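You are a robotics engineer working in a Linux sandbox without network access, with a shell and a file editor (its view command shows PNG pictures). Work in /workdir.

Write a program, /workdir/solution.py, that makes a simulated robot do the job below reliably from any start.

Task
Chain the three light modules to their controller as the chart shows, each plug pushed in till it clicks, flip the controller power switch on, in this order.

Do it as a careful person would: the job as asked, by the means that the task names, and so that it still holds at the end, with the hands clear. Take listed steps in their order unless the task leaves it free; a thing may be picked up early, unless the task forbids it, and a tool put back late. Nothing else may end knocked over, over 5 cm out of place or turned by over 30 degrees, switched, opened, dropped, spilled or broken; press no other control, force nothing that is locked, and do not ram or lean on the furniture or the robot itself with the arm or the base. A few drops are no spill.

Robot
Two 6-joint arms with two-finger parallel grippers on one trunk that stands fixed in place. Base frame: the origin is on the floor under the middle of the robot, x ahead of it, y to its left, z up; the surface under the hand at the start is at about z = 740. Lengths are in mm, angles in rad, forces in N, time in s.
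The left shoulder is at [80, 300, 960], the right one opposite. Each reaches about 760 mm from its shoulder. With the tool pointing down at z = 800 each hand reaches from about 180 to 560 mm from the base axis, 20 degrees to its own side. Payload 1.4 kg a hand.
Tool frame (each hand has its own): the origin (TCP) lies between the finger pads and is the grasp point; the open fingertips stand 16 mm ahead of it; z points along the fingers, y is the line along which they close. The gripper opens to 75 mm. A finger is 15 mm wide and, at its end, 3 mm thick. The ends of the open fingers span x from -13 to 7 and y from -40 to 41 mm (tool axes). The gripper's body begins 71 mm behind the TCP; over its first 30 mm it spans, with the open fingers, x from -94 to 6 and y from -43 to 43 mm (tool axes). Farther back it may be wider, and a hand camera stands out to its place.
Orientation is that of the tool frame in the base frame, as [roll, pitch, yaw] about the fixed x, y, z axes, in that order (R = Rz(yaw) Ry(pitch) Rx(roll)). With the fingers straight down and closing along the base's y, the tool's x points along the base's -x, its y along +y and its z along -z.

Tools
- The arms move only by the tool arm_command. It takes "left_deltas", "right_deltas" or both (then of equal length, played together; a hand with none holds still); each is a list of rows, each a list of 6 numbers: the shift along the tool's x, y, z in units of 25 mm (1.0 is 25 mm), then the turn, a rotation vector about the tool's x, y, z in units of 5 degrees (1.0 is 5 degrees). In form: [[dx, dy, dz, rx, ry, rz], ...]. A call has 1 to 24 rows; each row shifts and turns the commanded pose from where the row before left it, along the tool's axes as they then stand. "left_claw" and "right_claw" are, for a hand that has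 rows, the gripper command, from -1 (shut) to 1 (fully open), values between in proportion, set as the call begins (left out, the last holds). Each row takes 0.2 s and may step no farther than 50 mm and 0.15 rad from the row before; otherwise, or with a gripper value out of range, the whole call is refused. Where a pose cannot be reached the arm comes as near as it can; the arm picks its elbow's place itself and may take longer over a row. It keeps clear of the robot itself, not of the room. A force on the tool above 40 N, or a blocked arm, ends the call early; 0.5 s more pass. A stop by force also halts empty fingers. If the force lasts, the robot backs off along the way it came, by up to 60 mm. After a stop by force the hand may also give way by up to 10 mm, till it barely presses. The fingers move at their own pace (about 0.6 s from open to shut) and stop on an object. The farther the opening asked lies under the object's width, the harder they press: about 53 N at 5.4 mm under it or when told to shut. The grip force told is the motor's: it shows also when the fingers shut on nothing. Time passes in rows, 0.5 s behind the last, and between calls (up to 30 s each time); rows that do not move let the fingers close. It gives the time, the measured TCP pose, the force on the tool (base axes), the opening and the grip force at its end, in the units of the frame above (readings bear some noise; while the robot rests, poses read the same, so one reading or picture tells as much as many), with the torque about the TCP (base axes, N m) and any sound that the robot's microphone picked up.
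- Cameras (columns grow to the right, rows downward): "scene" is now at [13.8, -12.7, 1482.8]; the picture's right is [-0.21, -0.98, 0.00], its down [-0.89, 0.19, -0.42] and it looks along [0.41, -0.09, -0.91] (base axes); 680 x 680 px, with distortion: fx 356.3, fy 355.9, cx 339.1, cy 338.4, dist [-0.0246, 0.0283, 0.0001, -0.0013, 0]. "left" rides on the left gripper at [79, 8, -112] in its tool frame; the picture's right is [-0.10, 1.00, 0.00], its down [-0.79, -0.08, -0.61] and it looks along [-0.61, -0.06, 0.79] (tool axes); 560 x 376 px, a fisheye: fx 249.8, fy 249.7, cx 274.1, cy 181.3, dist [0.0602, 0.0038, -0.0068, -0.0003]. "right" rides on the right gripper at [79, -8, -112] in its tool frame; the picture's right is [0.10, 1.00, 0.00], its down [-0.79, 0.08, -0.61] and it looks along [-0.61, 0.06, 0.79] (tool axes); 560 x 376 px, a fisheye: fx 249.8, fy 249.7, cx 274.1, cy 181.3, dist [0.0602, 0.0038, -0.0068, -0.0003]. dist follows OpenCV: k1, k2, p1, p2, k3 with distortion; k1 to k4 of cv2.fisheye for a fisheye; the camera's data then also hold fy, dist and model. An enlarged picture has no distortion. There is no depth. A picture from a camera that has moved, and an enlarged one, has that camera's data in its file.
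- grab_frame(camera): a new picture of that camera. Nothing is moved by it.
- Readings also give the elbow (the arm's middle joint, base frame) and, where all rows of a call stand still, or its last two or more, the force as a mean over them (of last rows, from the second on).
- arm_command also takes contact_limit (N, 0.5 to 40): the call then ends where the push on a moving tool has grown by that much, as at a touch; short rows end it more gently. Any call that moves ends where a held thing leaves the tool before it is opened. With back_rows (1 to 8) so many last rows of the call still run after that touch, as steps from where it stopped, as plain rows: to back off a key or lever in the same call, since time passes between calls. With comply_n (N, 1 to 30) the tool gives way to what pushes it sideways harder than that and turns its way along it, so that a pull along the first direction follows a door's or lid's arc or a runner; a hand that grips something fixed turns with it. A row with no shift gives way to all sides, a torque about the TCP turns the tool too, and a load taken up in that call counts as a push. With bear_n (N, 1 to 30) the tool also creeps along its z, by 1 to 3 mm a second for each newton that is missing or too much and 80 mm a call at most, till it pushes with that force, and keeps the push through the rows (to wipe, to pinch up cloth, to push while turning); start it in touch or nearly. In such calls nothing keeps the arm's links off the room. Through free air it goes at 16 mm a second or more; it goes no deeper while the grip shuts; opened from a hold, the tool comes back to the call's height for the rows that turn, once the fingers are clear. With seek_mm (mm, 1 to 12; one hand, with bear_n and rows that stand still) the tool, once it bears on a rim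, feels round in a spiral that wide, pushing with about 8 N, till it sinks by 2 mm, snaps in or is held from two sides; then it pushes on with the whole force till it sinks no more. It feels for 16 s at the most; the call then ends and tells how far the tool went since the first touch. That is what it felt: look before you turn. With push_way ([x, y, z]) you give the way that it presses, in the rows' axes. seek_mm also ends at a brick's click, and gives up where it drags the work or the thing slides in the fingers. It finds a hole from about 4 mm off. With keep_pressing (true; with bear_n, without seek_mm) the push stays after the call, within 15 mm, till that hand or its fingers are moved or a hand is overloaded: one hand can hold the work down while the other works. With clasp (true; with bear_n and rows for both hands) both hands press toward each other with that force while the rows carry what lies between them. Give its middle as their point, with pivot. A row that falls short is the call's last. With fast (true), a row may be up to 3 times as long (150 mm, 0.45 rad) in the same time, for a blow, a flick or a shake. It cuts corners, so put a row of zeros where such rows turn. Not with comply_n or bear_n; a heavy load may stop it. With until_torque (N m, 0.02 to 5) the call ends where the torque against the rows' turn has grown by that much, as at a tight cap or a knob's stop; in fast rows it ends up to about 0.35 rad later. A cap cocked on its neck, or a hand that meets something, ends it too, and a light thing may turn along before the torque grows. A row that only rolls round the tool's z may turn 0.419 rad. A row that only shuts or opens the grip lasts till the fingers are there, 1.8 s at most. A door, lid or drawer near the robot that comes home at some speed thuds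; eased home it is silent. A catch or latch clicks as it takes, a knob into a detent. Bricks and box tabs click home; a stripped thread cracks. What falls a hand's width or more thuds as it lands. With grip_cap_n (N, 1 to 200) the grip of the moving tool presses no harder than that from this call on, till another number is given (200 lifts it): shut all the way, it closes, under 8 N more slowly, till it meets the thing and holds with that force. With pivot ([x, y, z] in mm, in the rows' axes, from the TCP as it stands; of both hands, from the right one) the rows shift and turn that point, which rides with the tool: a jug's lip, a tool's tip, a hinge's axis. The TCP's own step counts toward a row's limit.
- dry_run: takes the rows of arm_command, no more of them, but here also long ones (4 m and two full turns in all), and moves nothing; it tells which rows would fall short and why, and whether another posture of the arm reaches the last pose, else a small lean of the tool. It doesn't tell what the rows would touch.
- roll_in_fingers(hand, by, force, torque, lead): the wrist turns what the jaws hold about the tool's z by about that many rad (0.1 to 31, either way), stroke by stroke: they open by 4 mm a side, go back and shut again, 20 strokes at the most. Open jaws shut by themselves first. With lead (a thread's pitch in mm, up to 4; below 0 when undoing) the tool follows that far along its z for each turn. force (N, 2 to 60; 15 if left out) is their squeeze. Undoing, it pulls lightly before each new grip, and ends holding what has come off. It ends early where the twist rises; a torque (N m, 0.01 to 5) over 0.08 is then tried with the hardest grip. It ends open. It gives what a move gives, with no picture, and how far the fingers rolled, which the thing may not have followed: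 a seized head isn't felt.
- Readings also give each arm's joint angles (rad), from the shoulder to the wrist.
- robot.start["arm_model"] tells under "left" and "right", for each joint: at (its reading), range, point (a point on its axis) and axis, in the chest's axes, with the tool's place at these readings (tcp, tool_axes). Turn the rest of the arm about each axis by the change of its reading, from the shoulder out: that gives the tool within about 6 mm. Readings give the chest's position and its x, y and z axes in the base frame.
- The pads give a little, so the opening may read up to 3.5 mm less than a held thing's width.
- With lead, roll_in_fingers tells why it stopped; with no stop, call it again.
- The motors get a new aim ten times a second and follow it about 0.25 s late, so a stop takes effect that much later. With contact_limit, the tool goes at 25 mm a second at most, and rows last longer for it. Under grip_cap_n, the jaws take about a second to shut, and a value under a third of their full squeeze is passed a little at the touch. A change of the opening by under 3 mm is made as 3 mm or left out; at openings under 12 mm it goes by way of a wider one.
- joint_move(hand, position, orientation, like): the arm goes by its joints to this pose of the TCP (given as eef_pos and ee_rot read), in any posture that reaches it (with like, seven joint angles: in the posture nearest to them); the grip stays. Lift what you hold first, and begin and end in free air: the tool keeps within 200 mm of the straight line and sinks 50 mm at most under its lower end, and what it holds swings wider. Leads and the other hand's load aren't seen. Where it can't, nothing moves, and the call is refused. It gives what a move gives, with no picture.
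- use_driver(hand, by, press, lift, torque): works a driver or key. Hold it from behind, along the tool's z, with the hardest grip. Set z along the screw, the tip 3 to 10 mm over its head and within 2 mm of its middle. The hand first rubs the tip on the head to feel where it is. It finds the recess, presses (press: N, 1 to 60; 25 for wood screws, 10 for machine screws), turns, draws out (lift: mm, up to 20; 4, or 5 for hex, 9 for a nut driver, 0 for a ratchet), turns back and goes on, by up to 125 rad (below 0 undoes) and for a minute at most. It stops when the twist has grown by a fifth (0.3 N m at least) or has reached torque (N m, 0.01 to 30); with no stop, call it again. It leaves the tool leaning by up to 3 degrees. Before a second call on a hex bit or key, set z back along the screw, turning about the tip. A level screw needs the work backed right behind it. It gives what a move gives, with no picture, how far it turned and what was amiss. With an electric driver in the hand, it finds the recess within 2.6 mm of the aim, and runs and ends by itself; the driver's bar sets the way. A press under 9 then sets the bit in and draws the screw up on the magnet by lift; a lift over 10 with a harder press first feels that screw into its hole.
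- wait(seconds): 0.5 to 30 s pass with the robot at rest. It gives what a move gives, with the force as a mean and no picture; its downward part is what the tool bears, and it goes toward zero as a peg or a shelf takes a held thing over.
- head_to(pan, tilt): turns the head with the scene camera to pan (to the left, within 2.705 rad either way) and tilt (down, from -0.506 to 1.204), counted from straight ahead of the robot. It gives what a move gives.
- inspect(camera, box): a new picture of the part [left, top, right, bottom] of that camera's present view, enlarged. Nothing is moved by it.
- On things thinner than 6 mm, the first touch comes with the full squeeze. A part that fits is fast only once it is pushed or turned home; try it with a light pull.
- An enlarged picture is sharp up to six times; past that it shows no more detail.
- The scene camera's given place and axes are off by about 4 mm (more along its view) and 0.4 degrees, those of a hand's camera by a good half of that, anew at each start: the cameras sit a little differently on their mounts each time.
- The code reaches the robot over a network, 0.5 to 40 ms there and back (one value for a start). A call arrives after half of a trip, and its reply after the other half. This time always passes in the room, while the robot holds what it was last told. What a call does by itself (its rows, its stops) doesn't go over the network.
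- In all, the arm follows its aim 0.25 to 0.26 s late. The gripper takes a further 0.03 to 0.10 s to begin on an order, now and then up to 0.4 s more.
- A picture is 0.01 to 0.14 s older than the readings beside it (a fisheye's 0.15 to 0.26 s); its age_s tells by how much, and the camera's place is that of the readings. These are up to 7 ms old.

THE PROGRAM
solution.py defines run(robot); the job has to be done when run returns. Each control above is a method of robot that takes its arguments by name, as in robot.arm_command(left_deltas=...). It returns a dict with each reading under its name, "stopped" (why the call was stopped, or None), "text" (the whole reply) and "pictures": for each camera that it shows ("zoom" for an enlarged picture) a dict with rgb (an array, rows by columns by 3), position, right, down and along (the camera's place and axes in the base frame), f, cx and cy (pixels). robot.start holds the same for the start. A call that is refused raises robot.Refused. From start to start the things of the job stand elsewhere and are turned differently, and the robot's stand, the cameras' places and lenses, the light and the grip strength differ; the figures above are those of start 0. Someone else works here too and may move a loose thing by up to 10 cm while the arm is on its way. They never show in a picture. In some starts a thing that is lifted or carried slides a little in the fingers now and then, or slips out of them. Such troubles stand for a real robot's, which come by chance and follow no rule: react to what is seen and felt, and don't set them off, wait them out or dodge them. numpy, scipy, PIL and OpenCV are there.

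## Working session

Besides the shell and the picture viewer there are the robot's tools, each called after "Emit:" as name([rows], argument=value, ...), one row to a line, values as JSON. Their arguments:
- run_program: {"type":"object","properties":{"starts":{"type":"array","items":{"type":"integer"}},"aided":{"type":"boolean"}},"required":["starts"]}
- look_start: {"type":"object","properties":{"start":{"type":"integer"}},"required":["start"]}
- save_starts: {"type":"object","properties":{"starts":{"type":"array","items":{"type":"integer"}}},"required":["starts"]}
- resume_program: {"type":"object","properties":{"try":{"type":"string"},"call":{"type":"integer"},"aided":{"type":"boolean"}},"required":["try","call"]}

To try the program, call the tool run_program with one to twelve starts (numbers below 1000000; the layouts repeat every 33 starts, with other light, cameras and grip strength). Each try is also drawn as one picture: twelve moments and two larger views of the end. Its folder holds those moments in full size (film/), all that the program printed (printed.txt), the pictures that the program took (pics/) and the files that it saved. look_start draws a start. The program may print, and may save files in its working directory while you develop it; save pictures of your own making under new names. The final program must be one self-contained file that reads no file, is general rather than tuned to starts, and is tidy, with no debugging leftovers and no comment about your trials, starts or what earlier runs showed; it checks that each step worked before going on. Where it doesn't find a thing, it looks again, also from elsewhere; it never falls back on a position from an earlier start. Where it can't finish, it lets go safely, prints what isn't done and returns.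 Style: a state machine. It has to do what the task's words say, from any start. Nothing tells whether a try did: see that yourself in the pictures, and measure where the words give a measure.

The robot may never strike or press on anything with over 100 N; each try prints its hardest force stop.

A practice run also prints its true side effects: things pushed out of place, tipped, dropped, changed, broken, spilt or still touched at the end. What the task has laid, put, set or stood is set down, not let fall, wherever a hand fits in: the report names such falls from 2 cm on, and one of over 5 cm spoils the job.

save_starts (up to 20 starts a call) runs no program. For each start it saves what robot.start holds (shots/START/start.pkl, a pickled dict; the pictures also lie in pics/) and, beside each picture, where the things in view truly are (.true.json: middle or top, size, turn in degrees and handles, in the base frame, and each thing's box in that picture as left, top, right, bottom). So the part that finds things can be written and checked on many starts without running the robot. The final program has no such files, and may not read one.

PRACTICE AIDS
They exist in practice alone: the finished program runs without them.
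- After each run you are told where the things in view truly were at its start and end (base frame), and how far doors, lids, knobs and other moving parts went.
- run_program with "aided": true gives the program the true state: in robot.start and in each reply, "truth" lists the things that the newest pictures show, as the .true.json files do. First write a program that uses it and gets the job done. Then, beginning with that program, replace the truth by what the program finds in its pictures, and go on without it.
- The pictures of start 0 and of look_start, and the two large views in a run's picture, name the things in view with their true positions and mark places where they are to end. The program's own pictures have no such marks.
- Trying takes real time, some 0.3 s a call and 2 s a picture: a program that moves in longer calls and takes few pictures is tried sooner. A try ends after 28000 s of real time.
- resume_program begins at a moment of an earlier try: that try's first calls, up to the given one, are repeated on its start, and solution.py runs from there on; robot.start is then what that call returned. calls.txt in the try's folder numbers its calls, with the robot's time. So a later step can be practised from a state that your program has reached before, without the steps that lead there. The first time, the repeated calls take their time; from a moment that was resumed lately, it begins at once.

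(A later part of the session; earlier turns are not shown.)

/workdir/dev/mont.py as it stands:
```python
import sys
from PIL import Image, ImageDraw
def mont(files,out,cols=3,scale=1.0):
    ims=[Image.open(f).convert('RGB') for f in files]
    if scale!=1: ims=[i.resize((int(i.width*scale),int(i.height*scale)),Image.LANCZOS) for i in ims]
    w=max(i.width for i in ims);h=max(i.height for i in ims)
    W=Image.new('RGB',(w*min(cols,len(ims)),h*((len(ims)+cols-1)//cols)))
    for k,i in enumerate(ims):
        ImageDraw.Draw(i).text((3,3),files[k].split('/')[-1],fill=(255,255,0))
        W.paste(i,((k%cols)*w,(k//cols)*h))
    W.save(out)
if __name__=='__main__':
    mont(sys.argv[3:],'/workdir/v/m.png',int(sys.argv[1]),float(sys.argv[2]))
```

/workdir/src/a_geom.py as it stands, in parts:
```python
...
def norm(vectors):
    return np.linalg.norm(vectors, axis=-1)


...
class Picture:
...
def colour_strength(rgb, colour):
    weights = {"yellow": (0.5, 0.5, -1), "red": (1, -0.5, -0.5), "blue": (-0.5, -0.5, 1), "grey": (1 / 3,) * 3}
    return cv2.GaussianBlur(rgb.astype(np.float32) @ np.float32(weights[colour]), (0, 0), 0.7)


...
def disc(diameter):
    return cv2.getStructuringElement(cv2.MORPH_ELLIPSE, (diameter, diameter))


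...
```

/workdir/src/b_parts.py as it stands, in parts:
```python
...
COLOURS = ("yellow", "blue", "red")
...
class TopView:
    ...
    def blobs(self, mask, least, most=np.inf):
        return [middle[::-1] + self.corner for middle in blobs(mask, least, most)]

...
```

View /workdir/runs/016_start21/top.png

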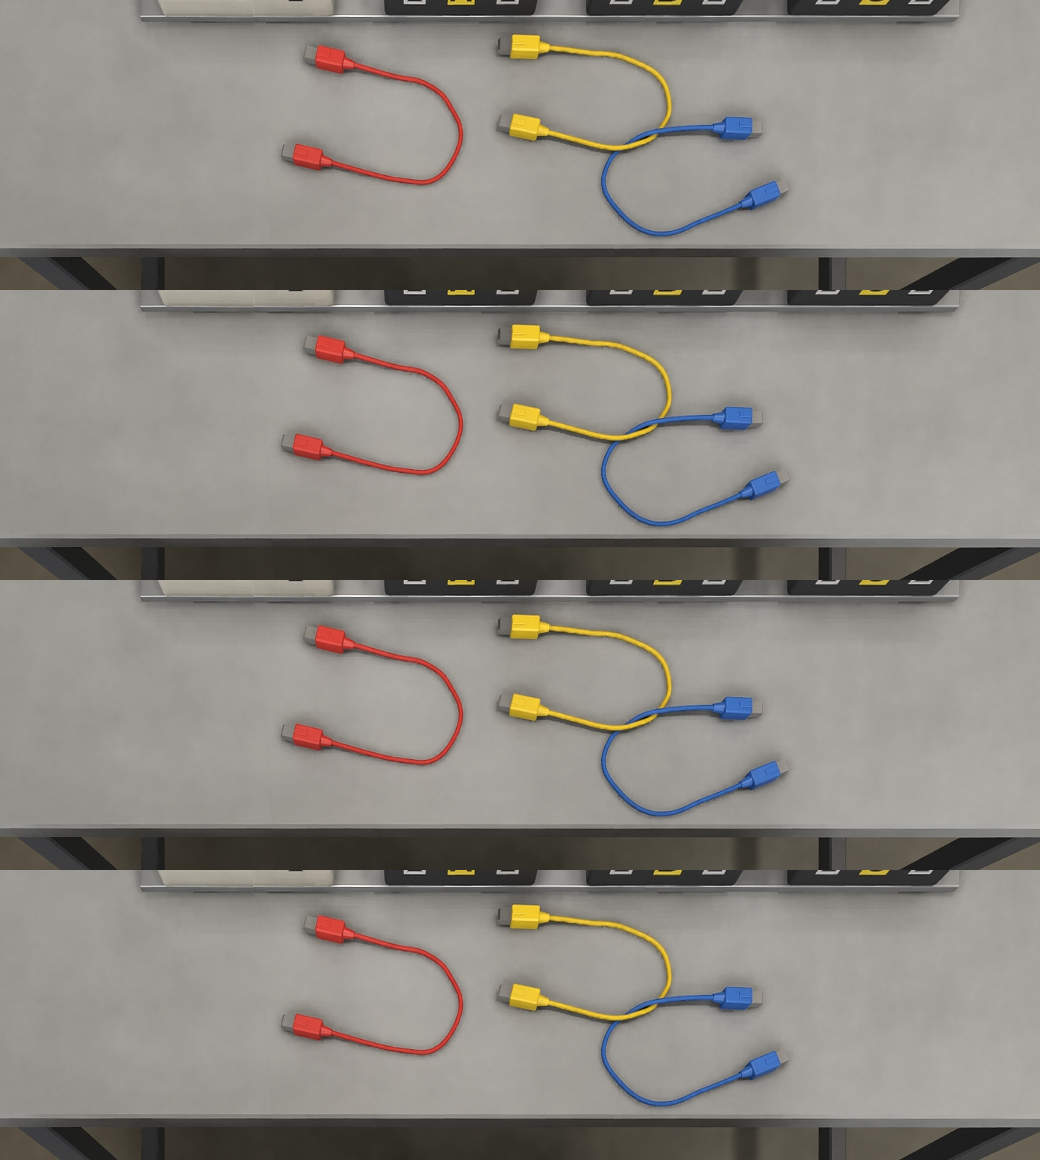

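View /workdir/runs/016_start0/top.png

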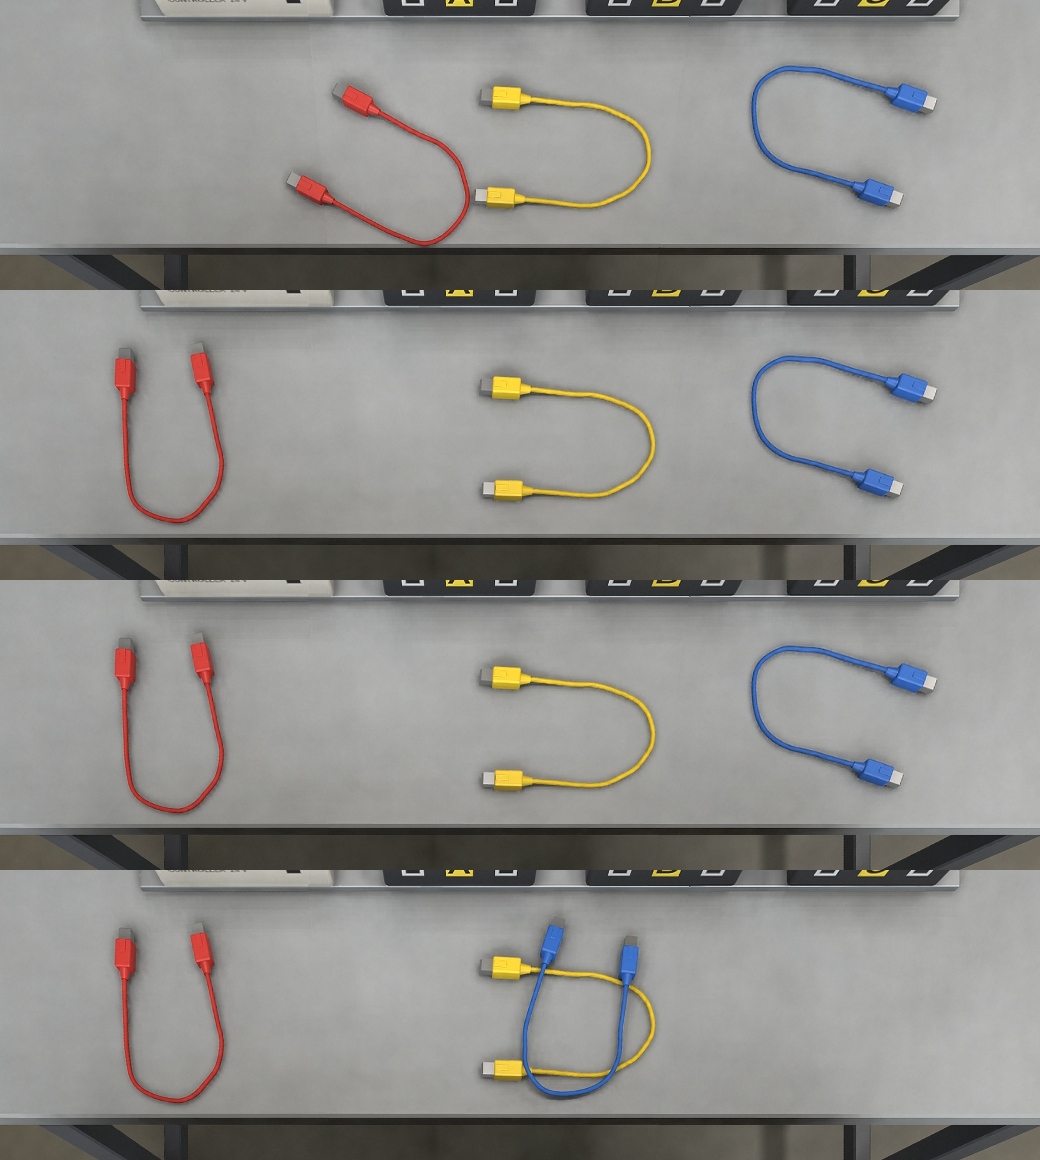

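```bash
cd /workdir && python3 dev/mont.py 4 0.5 runs/016_start0/pics/0{12,15,18,20,24,25,27,44,47,50,52,57}_zoom.png; ls runs/012_start47 runs/012_start47/pics; head -c 1500 runs/012_start47/calls.txt
```

```text
runs/012_start47:
calls.txt
d05.png
d07.png
d09.png
d11.png
d13.png
d15.png
d17.png
d19.png
d21.png
d23.png
d25.png
film
film.png
pics
printed.txt
solution.py

runs/012_start47/pics:
000_left.json
000_left.png
000_right.json
000_right.png
000_scene.json
000_scene.png
005_zoom.json
005_zoom.png
007_zoom.json
007_zoom.png
009_zoom.json
009_zoom.png
018_zoom.json
018_zoom.png
019_zoom.json
019_zoom.png
021_zoom.json
021_zoom.png
022_zoom.json
022_zoom.png
024_zoom.json
024_zoom.png
025_zoom.json
025_zoom.png
027_zoom.json
027_zoom.png
028_zoom.json
028_zoom.png
031_zoom.json
031_zoom.png
032_zoom.json
032_zoom.png
036_zoom.json
036_zoom.png
037_zoom.json
037_zoom.png
039_zoom.json
039_zoom.png
040_zoom.json
040_zoom.png
043_zoom.json
043_zoom.png
044_zoom.json
044_zoom.png
046_zoom.json
046_zoom.png
047_zoom.json
047_zoom.png
049_zoom.json
049_zoom.png
050_zoom.json
050_zoom.png
052_zoom.json
052_zoom.png
053_zoom.json
053_zoom.png
1 1.7 s arm_command
2 4.2 s arm_command
3 5.3 s arm_command
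4 5.3 s inspect
5 6.4 s arm_command
6 6.4 s inspect
7 7.8 s arm_command
8 7.8 s inspect
9 8.7 s arm_command
10 9.8 s arm_command
11 11.3 s arm_command
12 13.0 s arm_command
13 14.6 s arm_command
14 16.9 s arm_command
15 16.9 s inspect
16 16.9 s inspect
17 18.7 s arm_command
18 18.7 s inspect
19 18.7 s inspect
20 20.4 s arm_command
21 20.4 s inspect
22 20.4 s inspect
23 21.7 s arm_command
24 21.7 s inspect
25 21.7 s inspect
26 22.6 s arm_command
27 22.6 s inspect
28 22.6 s inspect
29 23.8 s arm_command
30 24.9 s arm_command
31 26.0 s arm_command
32 26.0 s inspect
33 26.0 s inspect
34 27.2 s arm_command
35 27.2 s inspect
36 27.2 s inspect
37 28.2 s arm_command
38 28.2 s inspect
39 28.2 s inspect
40 29.3 s arm_command
41 29.3 s inspect
42 29.3 s inspect
43 30.3 s arm_command
44 30.3 s inspect
45 30.3 s inspect
46 31.8 s arm_command
47 31.8 s inspect
48 31.9 s inspect
```

View /workdir/v/m.png

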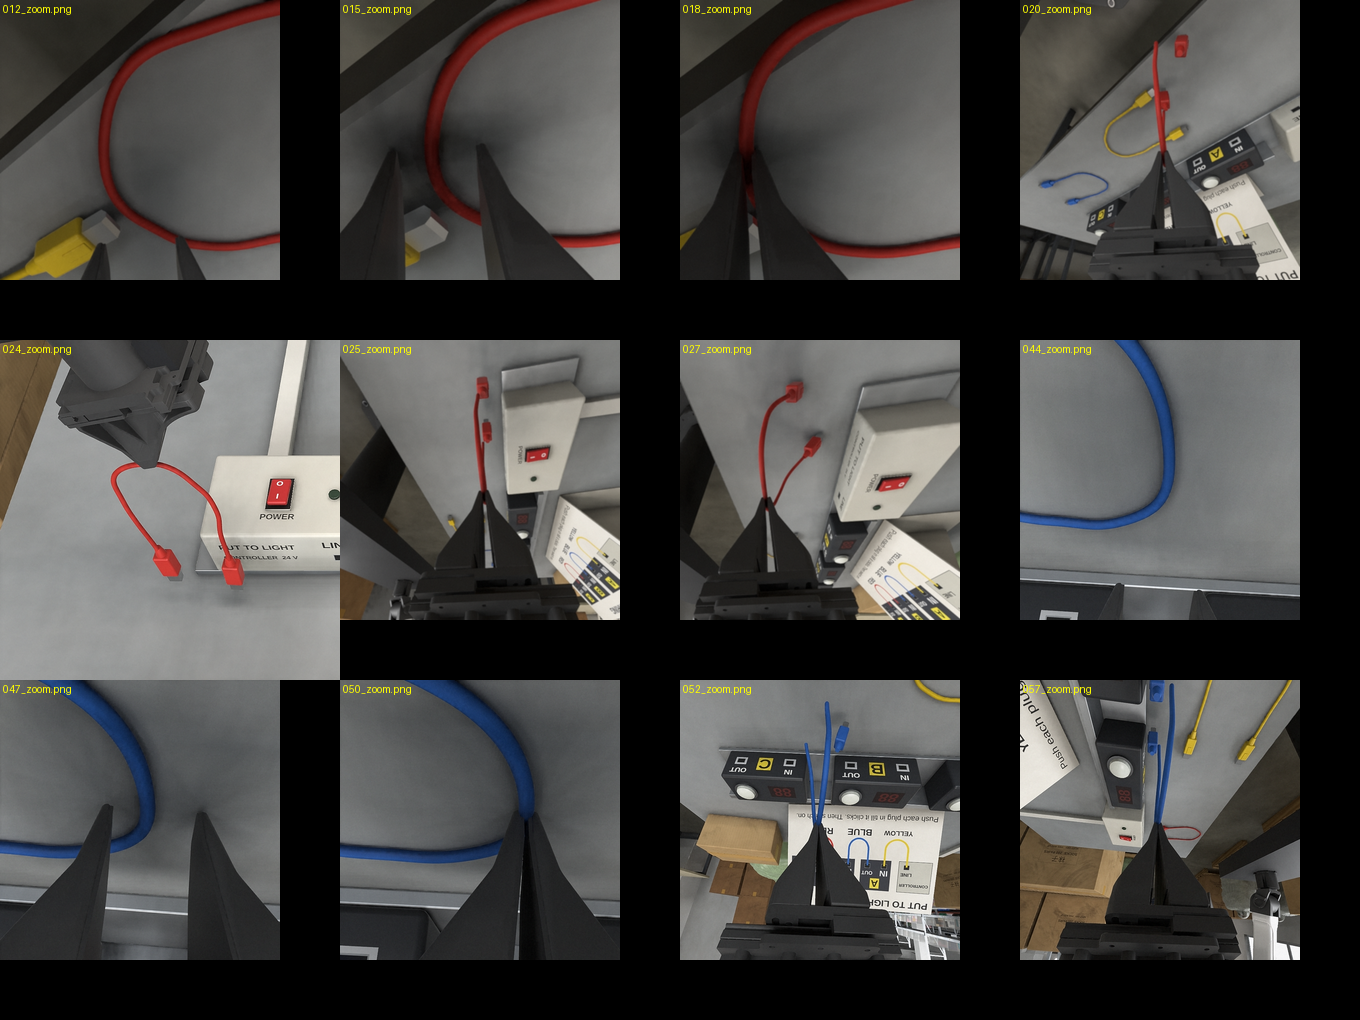

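```bash
cd /workdir && python3 dev/mont.py 4 0.55 runs/012_start47/pics/0{05,07,09,18,19,31,32,52}_zoom.png; cat runs/012_start47/printed.txt | cut -c1-260 | head -60; ls runs/015_start0/pics; cat runs/012_start47/pics/018_zoom.json
```

```text
tcp in plug [-9.02  1.85  9.47  0.04  0.68  0.22] 0.9216867469879518
 r t 16.9 at [439.2  43.5 782.9] err [-4.11  1.14 -9.41] [-0.51  1.08  0.21] F [4.1, 6.6, -1.9] op 15.1 55.1 None []
   TIP [-34.8    8.24   1.86   1.31  -2.69  -0.83] 180 [-7.54  0.56 11.48  0.13  2.33  0.13] [([444.0, 52.0, 775.0], -90.0, 94, [766.0, 784.0])]
 r t 18.7 at [456.9  36.8 795.6] err [-2.29  2.42  3.61] [ 0.16 -0.67 -0.19] F [-3.2, -3.7, 1.1] op 15.1 55.6 None []
   TIP [-18.1   -1.25  12.73   0.5   -1.92   0.04] 188 [-7.21  0.94 11.54  0.07  2.31  0.01] [([462.0, 45.0, 789.0], -90.0, 93, [780.0, 797.0])]
 r t 20.4 at [461.2  35.9 783.8] err [-2.05  0.68  3.6 ] [ 0.14 -0.77 -0.28] F [-3.3, -1.8, 1.6] op 15.1 55.1 None []
   TIP [-15.07  -1.24   2.32   0.05  -0.66   0.7 ] 227 [-7.61  0.75 11.27  0.2   2.52  0.21] [([467.0, 44.0, 777.0], -90.0, 92, [769.0, 784.0])]
 r t 21.7 at [468.4  38.2 780.9] err [-1.95  1.49  2.94] [ 0.21 -0.53  0.13] F [-7.0, -6.9, 2.2] op 15.1 54.7 None []
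   TIP [-5.69  0.08 -1.61  0.01  0.46 -0.37] 223 [-7.86  0.89 11.53  0.13  2.36  0.11] [([474.0, 45.0, 773.0], -91.0, 91, [766.0, 781.0])]
 r t 22.6 at [470.8  38.3 781.9] err [-1.21  1.81  2.63] [ 0.26 -0.26  0.12] F [0.0, 0.5, 0.0] op 15.1 55.1 None []
   TIP [-3.73  0.57 -2.01 -0.27  0.28 -0.62] 226 [-7.88  0.75 11.52  0.16  2.4   0.15] [([476.0, 46.0, 774.0], -90.0, 91, [767.0, 781.0])]
 r t 23.8 at [474.1  37.9 782.3] err [-1.91  1.34  3.14] [ 0.27 -0.37  0.12] F [-4.6, -4.4, 0.4] op 15.1 54.7 None []
 r t 24.9 at [476.5  37.9 783. ] err [-3.51  1.27  3.95] [ 0.16 -0.15  0.34] F [-7.5, -6.0, 1.6] op 15.1 54.9 None []
 r t 26.0 at [476.9  37.9 783.5] err [-7.1   1.2   4.57] [-0.19  0.3   0.52] F [-5.1, -4.3, 0.8] op 15.1 55.5 None []
   TIP [ 0.92  0.71  0.39 -0.61  0.64  0.75] 218 [-7.35  0.79 11.05  0.27  2.33  0.2 ] [([481.0, 45.0, 776.0], -90.0, 90, [769.0, 783.0])]
n 4 dq [-15.04 -14.33   9.84 -92.42  48.73  13.86]
 r t 27.2 at [478.5  37.9 784.1] err [-22.85  -1.53 -12.82] [-2.27  5.1   2.22] F [1.2, 6.5, 1.5] op 15.1 54.5 None []
   lag [-15.04 -10.33   2.84 -79.42  41.73   6.86] tau [ 2.3  -1.71 -2.18 -1.32 -0.7   0.29]
   TIP [ 0.48  0.69  0.73 -0.25 -0.42  1.01] 212 [-7.32  0.73 11.61  0.23  2.3   0.11] [([482.0, 45.0, 776.0], -90.0, 91, [768.0, 783.0])]
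n 7 dq [-30.37  -1.75 -39.82 -96.53  74.81  20.18]
 r t 28.2 at [479.7  38.1 784.1] err [-41.16  -0.65 -24.66] [-2.93  8.27  3.83] F [-8.1, -2.3, -1.1] op 15.1 55.0 None []
   lag [-30.37  -5.75 -36.82 -95.53  70.81   8.18] tau [ 1.83  1.87  2.76  1.79 -0.62 -0.12]
   TIP [ 0.49  0.71  0.94 -0.09 -0.36  0.81] 209 [-7.51  0.81 11.42  0.19  2.36  0.02] [([483.0, 46.0, 776.0], -91.0, 91, [768.0, 783.0])]
n 10 dq [ -43.3    -6.38  -47.53 -147.13  108.81   15.53]
 r t 29.3 at [481.2  38.1 783.7] err [-58.16   1.44 -37.12] [-3.92 11.97  5.64] F [-14.9, -8.0, -1.1] op 15.1 55.2 None []
   lag [ -41.3    -9.38  -41.53 -147.13  105.81    3.53] tau [ 1.81  3.49  5.69  3.87 -0.7  -0.4 ]
   TIP [ 3.26  0.32  0.31 -0.06 -0.17 -0.73] 196 [-7.39  0.63 11.59  0.19  2.37  0.05] [([483.0, 46.0, 776.0], -91.0, 91, [768.0, 783.0])]
n 12 dq [ -53.75  -22.02  -28.2  -212.66  116.4   -14.21]
 r t 30.3 at [485.2  37.9 783.9] err [-67.02   2.46 -46.59] [-4.82 14.41  6.23] F [-6.2, 5.1, 1.4] op 15.1 54.7 None []
   lag [ -46.75  -21.02  -35.2  -192.66  119.4    -7.21] tau [ 4.14 -0.48 -0.03  0.21 -1.28  0.32]
   TIP [ 6.94 -0.04  0.1   0.32 -0.61 -1.35] 198 [-7.18  0.84 11.25  0.35  2.32  0.26] [([487.0, 45.0, 775.0], -91.0, 91, [768.0, 783.0])]
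n 14 dq [ -62.89  -20.74  -47.44 -235.49  126.42  -25.65]
 r t 31.8 at [481.8  37.3 783.8] err [-85.3    3.07 -57.21] [-6.69 17.96  8.09] F [-1.3, -0.4, -0.8] op 15.1 54.3 stopped in row 2 (right hand): the arm was blocked; the commanded pose is now the measured one ['stops so far: 1', 'stopped in row 2 (right hand):
   lag [ -64.89  -18.74  -49.44 -244.49  142.42   -1.65] tau [ 0.28  0.7   0.71  0.4  -0.14 -0.04]
   TIP [ 6.8   0.16  0.02 -0.11  0.24  0.45] 201 [-7.53  0.6  11.92  0.25  2.38  0.15] [([487.0, 45.0, 776.0], -90.0, 91, [768.0, 783.0])]
clock: 31.8
left_eef_pos: [399.2, 300.3, 884.3]
left_ee_rot: [3.138, 0.009, 3.135]
left_force: [0.4, -0.3, -0.1]
left_wrist_torque: [0.02, -0.03, 0.0]
left_opening: 75.0
left_grip_force: 0.0
left_joint angles: [0.002, 0.466, 0.0, 1.628, 1.037, 1.574, -0.007]
left_elbow: [199.0, 300.1, 1195.9]
right_eef_pos: [481.8, 37.3, 783.8]
right_ee_rot: [-3.096, 0.588, -3.105]
right_force: [-1.3, -0.4, -0.8]
right_wrist_torque: [-0.02, 0.07, 0.01]
right_opening: 15.1
right_grip_force: 54.3
right_joint angles: [0.754, 0.967, 0.0, 1.239, 0.499, 1.981, 0.639]
right_elbow: [233.0, -138.0, 1110.0]
right joints allow a turn about the tool's z of: [1.396, -2.793]
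chest position: [-0.0, -0.0, 960.0]
chest axes: [[1.0, 0.0, 0.0], [0.0, 1.0, 0.0], [0.0, 0.0, 1.0]]
head pan, tilt: [-0.096, 1.037]
stops so far: 1
stopped in row 2 (right hand): the arm was blocked; the commanded pose is now the measured one
                                                                                                                                                                                                                                                                    
000_left.json
000_left.png
000_right.json
000_right.png
000_scene.json
000_scene.png
005_scene.json
005_scene.png
006_zoom.json
006_zoom.png
007_zoom.json
007_zoom.png
008_zoom.json
008_zoom.png
009_zoom.json
009_zoom.png
{"position": [308.1, 35.7, 824.1], "right": [-0.0836, 0.993, -0.0836], "down": [0.2571, 0.1025, 0.961], "along": [0.9627, 0.0589, -0.2638], "f": 464.1, "cx": 382.4, "cy": 271.3, "age_s": 0.25}
```

View /workdir/v/m.png

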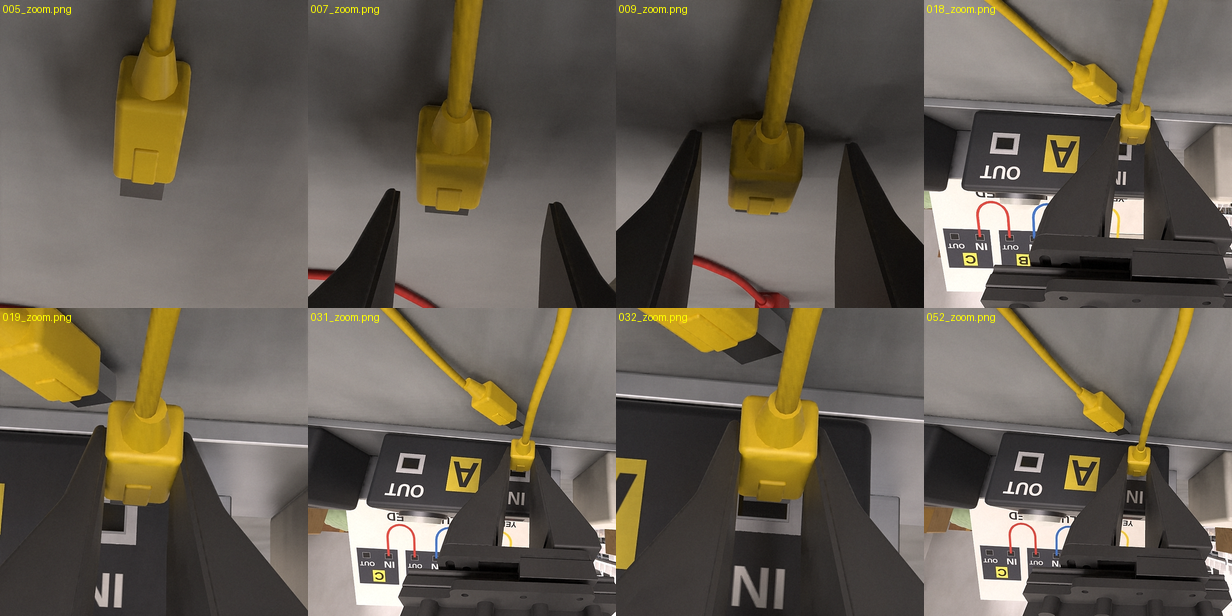

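```bash
cd /workdir && python3 dev/mont.py 3 0.6 runs/015_start*/pics/009_zoom.png; python3 - <<'E'
import glob,json
for s in range(33):
    T={}
    for f in glob.glob('shots/%d/pics/*.true.json'%s):
        j=json.load(open(f)); j=j if isinstance(j,list) else [v for v in j.values() if isinstance(v,list)][0]
        for t in j: T[t['name']]=t
    c=T.get('wiring chart'); w=T.get('controller power switch')
    print(s,c and c['centre'],w and w['centre'],end=' | ')
print(c,w)
E
```

```text
0 [758.0, -177.0, 873.0] [555.0, 220.0, 819.0] | 1 [782.0, -86.0, 873.0] [555.0, 320.0, 819.0] | 2 [788.0, -101.0, 873.0] [555.0, 170.0, 819.0] | 3 None [555.0, 220.0, 819.0] | 4 [818.0, -250.0, 873.0] [555.0, 120.0, 819.0] | 5 [776.0, -155.0, 873.0] [555.0, 170.0, 819.0] | 6 None [555.0, 270.0, 819.0] | 7 [786.0, -180.0, 873.0] [555.0, 220.0, 819.0] | 8 None [605.0, 170.0, 819.0] | 9 None [555.0, 220.0, 819.0] | 10 None [555.0, 220.0, 819.0] | 11 None [555.0, 170.0, 819.0] | 12 [767.0, -166.0, 873.0] [555.0, 220.0, 819.0] | 13 None [555.0, 170.0, 819.0] | 14 None [555.0, 220.0, 819.0] | 15 [811.0, -122.0, 873.0] [555.0, 170.0, 819.0] | 16 None [555.0, 270.0, 819.0] | 17 [817.0, -146.0, 873.0] [555.0, 220.0, 819.0] | 18 [800.0, -191.0, 873.0] [555.0, 220.0, 819.0] | 19 [804.0, -148.0, 873.0] [555.0, 220.0, 819.0] | 20 None [555.0, 220.0, 819.0] | 21 None [605.0, 170.0, 819.0] | 22 None [555.0, 220.0, 819.0] | 23 None [555.0, 320.0, 819.0] | 24 None [605.0, 170.0, 819.0] | 25 [775.0, -140.0, 873.0] [555.0, 220.0, 819.0] | 26 [775.0, -56.0, 873.0] [555.0, 220.0, 819.0] | 27 [776.0, -93.0, 873.0] [555.0, 220.0, 819.0] | 28 None [605.0, 170.0, 819.0] | 29 None [605.0, 170.0, 819.0] | 30 None [555.0, 120.0, 819.0] | 31 None [605.0, 170.0, 819.0] | 32 None [605.0, 170.0, 819.0] | None {'name':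 'controller power switch', 'centre': [605.0, 170.0, 819.0], 'handles': [[594.0, 170.0, 823.0]], 'moves': 'turns', 'axis': [0.0, -1.0, 0.0], 'pivot': [605.0, 170.0, 818.0], 'now': -7.0, 'shut_open': [-7.0, 7.0]}
```

View /workdir/v/m.png

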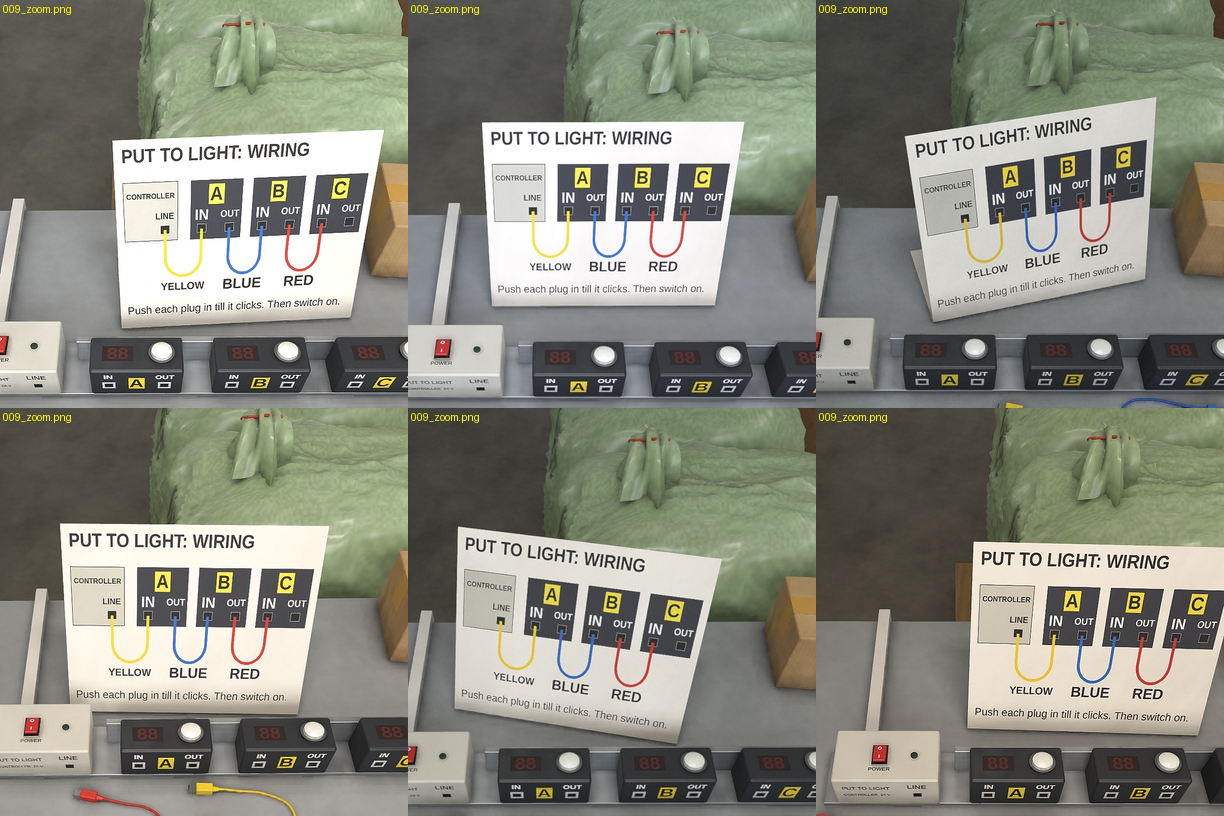

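```bash
cd /workdir && cat >> src/b_parts.py <<'E'
def read_chart(picture):
    """The leads' colours from the controller outward, as the thin arcs on the white chart show them, or None."""
    paleness = cv2.medianBlur(picture.rgb.min(2), 31)
    paper, arcs = paleness > 0.75 * paleness.max(), {}
    for colour in COLOURS:
        thin = cv2.morphologyEx(colour_strength(picture.rgb, colour), cv2.MORPH_TOPHAT, disc(11)) > 35
        found = blobs(thin & paper, 120)
        if not found:
            return None
        arcs[colour] = found[0]
    order = sorted(COLOURS, key=lambda colour: arcs[colour][0])
    a, b, c = (arcs[colour] for colour in order)
    return order if norm(a + c - 2 * b) < 0.2 * norm(c - a) else None


E
cat > dev/lib.py <<'E'
import glob,pickle,time,json,sys,os
for f in sorted(glob.glob('/workdir/src/[a-z]_*.py')): exec(compile(open(f).read(),f,'exec'))
np.set_printoptions(precision=1,suppress=True,linewidth=200)
def load(path):
    d=json.load(open(path[:-4]+'.json')); d['rgb']=cv2.imread(path)[...,::-1].copy(); return Picture(d)
E
python3 - <<'E'
exec(open('dev/lib.py').read())
for f in sorted(glob.glob('runs/015_*/pics/009_zoom.png')): print(f,read_chart(load(f)))
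E
cat runs/012_start47/pics/000_left.json; cat runs/012_start47/pics/000_scene.json; python3 -c "
import pickle; s=pickle.load(open('shots/0/start.pkl','rb')); print(s.keys()); print({k:v for k,v in s['pictures']['left'].items() if k!='rgb'}); print(s['arm_model']['right'])"
```

```text
runs/015_start0/pics/009_zoom.png None
runs/015_start13/pics/009_zoom.png None
runs/015_start19/pics/009_zoom.png None
runs/015_start21/pics/009_zoom.png None
runs/015_start26/pics/009_zoom.png ['yellow', 'blue', 'red']
runs/015_start30/pics/009_zoom.png None
{"position": [318.1, 307.5, 995.2], "right": [0.104, 0.9946, 0.0028], "down": [0.7824, -0.0835, 0.6172], "along": [0.6141, -0.0621, -0.7868], "f": 249.8, "cx": 274.1, "cy": 181.3, "fy": 249.7, "dist": [0.0602, 0.0038, -0.0068, -0.0003], "model": "fisheye", "age_s": 0.229}{"position": [21.7, -6.5, 1489.3], "right": [-0.0951, -0.9955, 0.0], "down": [-0.8564, 0.0818, -0.5097], "along": [0.5074, -0.0485, -0.8603], "f": 343.6, "cx": 339.1, "cy": 338.4, "fy": 343.2, "dist": [-0.0246, 0.0283, 0.0001, -0.0013, 0], "model": "radial", "age_s": 0.036}dict_keys(['stopped', 'text', 'clock', 'left_eef_pos', 'left_ee_rot', 'left_force', 'left_wrist_torque', 'left_opening', 'left_grip_force', 'left_joint angles', 'left_elbow', 'right_eef_pos', 'right_ee_rot', 'right_force', 'right_wrist_torque', 'right_opening', 'right_grip_force', 'right_joint angles', 'right_elbow', 'chest position', 'chest axes', 'head pan, tilt', 'pictures', 'arm_model'])
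{'position': array([319.6, 307.6, 994.5]), 'right': array([0.1123, 0.9936, 0.0107]), 'down': array([ 0.7805, -0.0949,  0.6179]), 'along': array([ 0.615 , -0.061 , -0.7861]), 'f': 249.8, 'cx': 274.1, 'cy': 181.3, 'fy': 249.7, 'dist': array([ 0.0602,  0.0038, -0.0068, -0.0003]), 'model': 'fisheye', 'age_s': 0.215}
{'at': [0.00401, 0.46722, 0.0, 1.63084, 1.04179, 1.57882, -0.00646], 'range': [[-2.58309, 3.01942], [-1.53589, 2.05949], [0.0, 0.0], [0.03491, 3.05433], [-1.53589, 1.53589], [0.03491, 3.10669], [-2.05949, 2.05949]], 'point': [[60.0, -300.0, -40.9], [80.0, -299.9, 0.0], [80.0, -299.9, 0.0], [198.9, -299.4, 235.7], [440.8, -298.5, 164.3], [480.5, -298.3, 90.3], [441.0, -298.8, 55.0]], 'axis': [[0.0, 0.0, 1.0], [-0.004, 1.0, 0.0], [0.0, 0.0, 0.0], [-0.004, 1.0, 0.0], [-0.004, 1.0, 0.0], [-1.0, -0.004, -0.0017], [0.0017, -0.008, -1.0]], 'slides': [False, False, False, False, False, False, False], 'tcp': [397.2, -300.3, -76.1], 'tool_axes': [[-0.9999, -0.0105, -0.0016], [-0.0105, 0.9999, -0.008], [0.0017, -0.008, -1.0]]}
```

```bash
cd /workdir && python3 - <<'E'
exec(open('dev/lib.py').read())
ims=[]
for f in sorted(glob.glob('runs/015_*/pics/009_zoom.png')):
    p=load(f); pal=cv2.medianBlur(p.rgb.min(2),31); paper=pal>.75*pal.max()
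    im=np.zeros_like(p.rgb); im[paper]=70
    for c,col in zip(COLOURS,((255,255,0),(0,100,255),(255,0,0))):
        th=cv2.morphologyEx(colour_strength(p.rgb,c),cv2.MORPH_TOPHAT,disc(11)); im[(th>35)&paper]=col
        print(c,blobs((th>35)&paper,120),end=' ')
    print()
    ims.append(cv2.resize(im,None,fx=.6,fy=.6,interpolation=cv2.INTER_AREA))
cv2.imwrite('v/m.png',np.vstack([np.hstack(ims[:3]),np.hstack(ims[3:])])[...,::-1])
E
```

```text
yellow [array([300.6, 430.5]), array([501.8, 425.7])] blue [array([404.9, 430.6])] red [array([300.8, 430.8]), array([502.1, 426.2])] 
yellow [array([233.3, 398.9]), array([429.2, 403.6])] blue [array([334.9, 404.1])] red [array([233.6, 399.3]), array([429.2, 403.8])] 
yellow [array([277.3, 407.4]), array([464.3, 377.7])] blue [array([376. , 393.9])] red [array([277.3, 407.1]), array([464.8, 377.5])] 
yellow [array([212.2, 394.4]), array([411.7, 401.8])] blue [array([315.5, 400.3])] red [array([212.1, 394. ]), array([412.3, 401.9])] 
yellow [array([175.7, 405.5]), array([371.5, 439.3])] blue [array([275.5, 425.3])] red [array([371.5, 439.3]), array([175.7, 405.4])] 
yellow [array([358.4, 425. ]), array([561. , 435.1])] blue [array([462.7, 432.7])] red [array([358.8, 425.1]), array([561.2, 435.4])] 
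```

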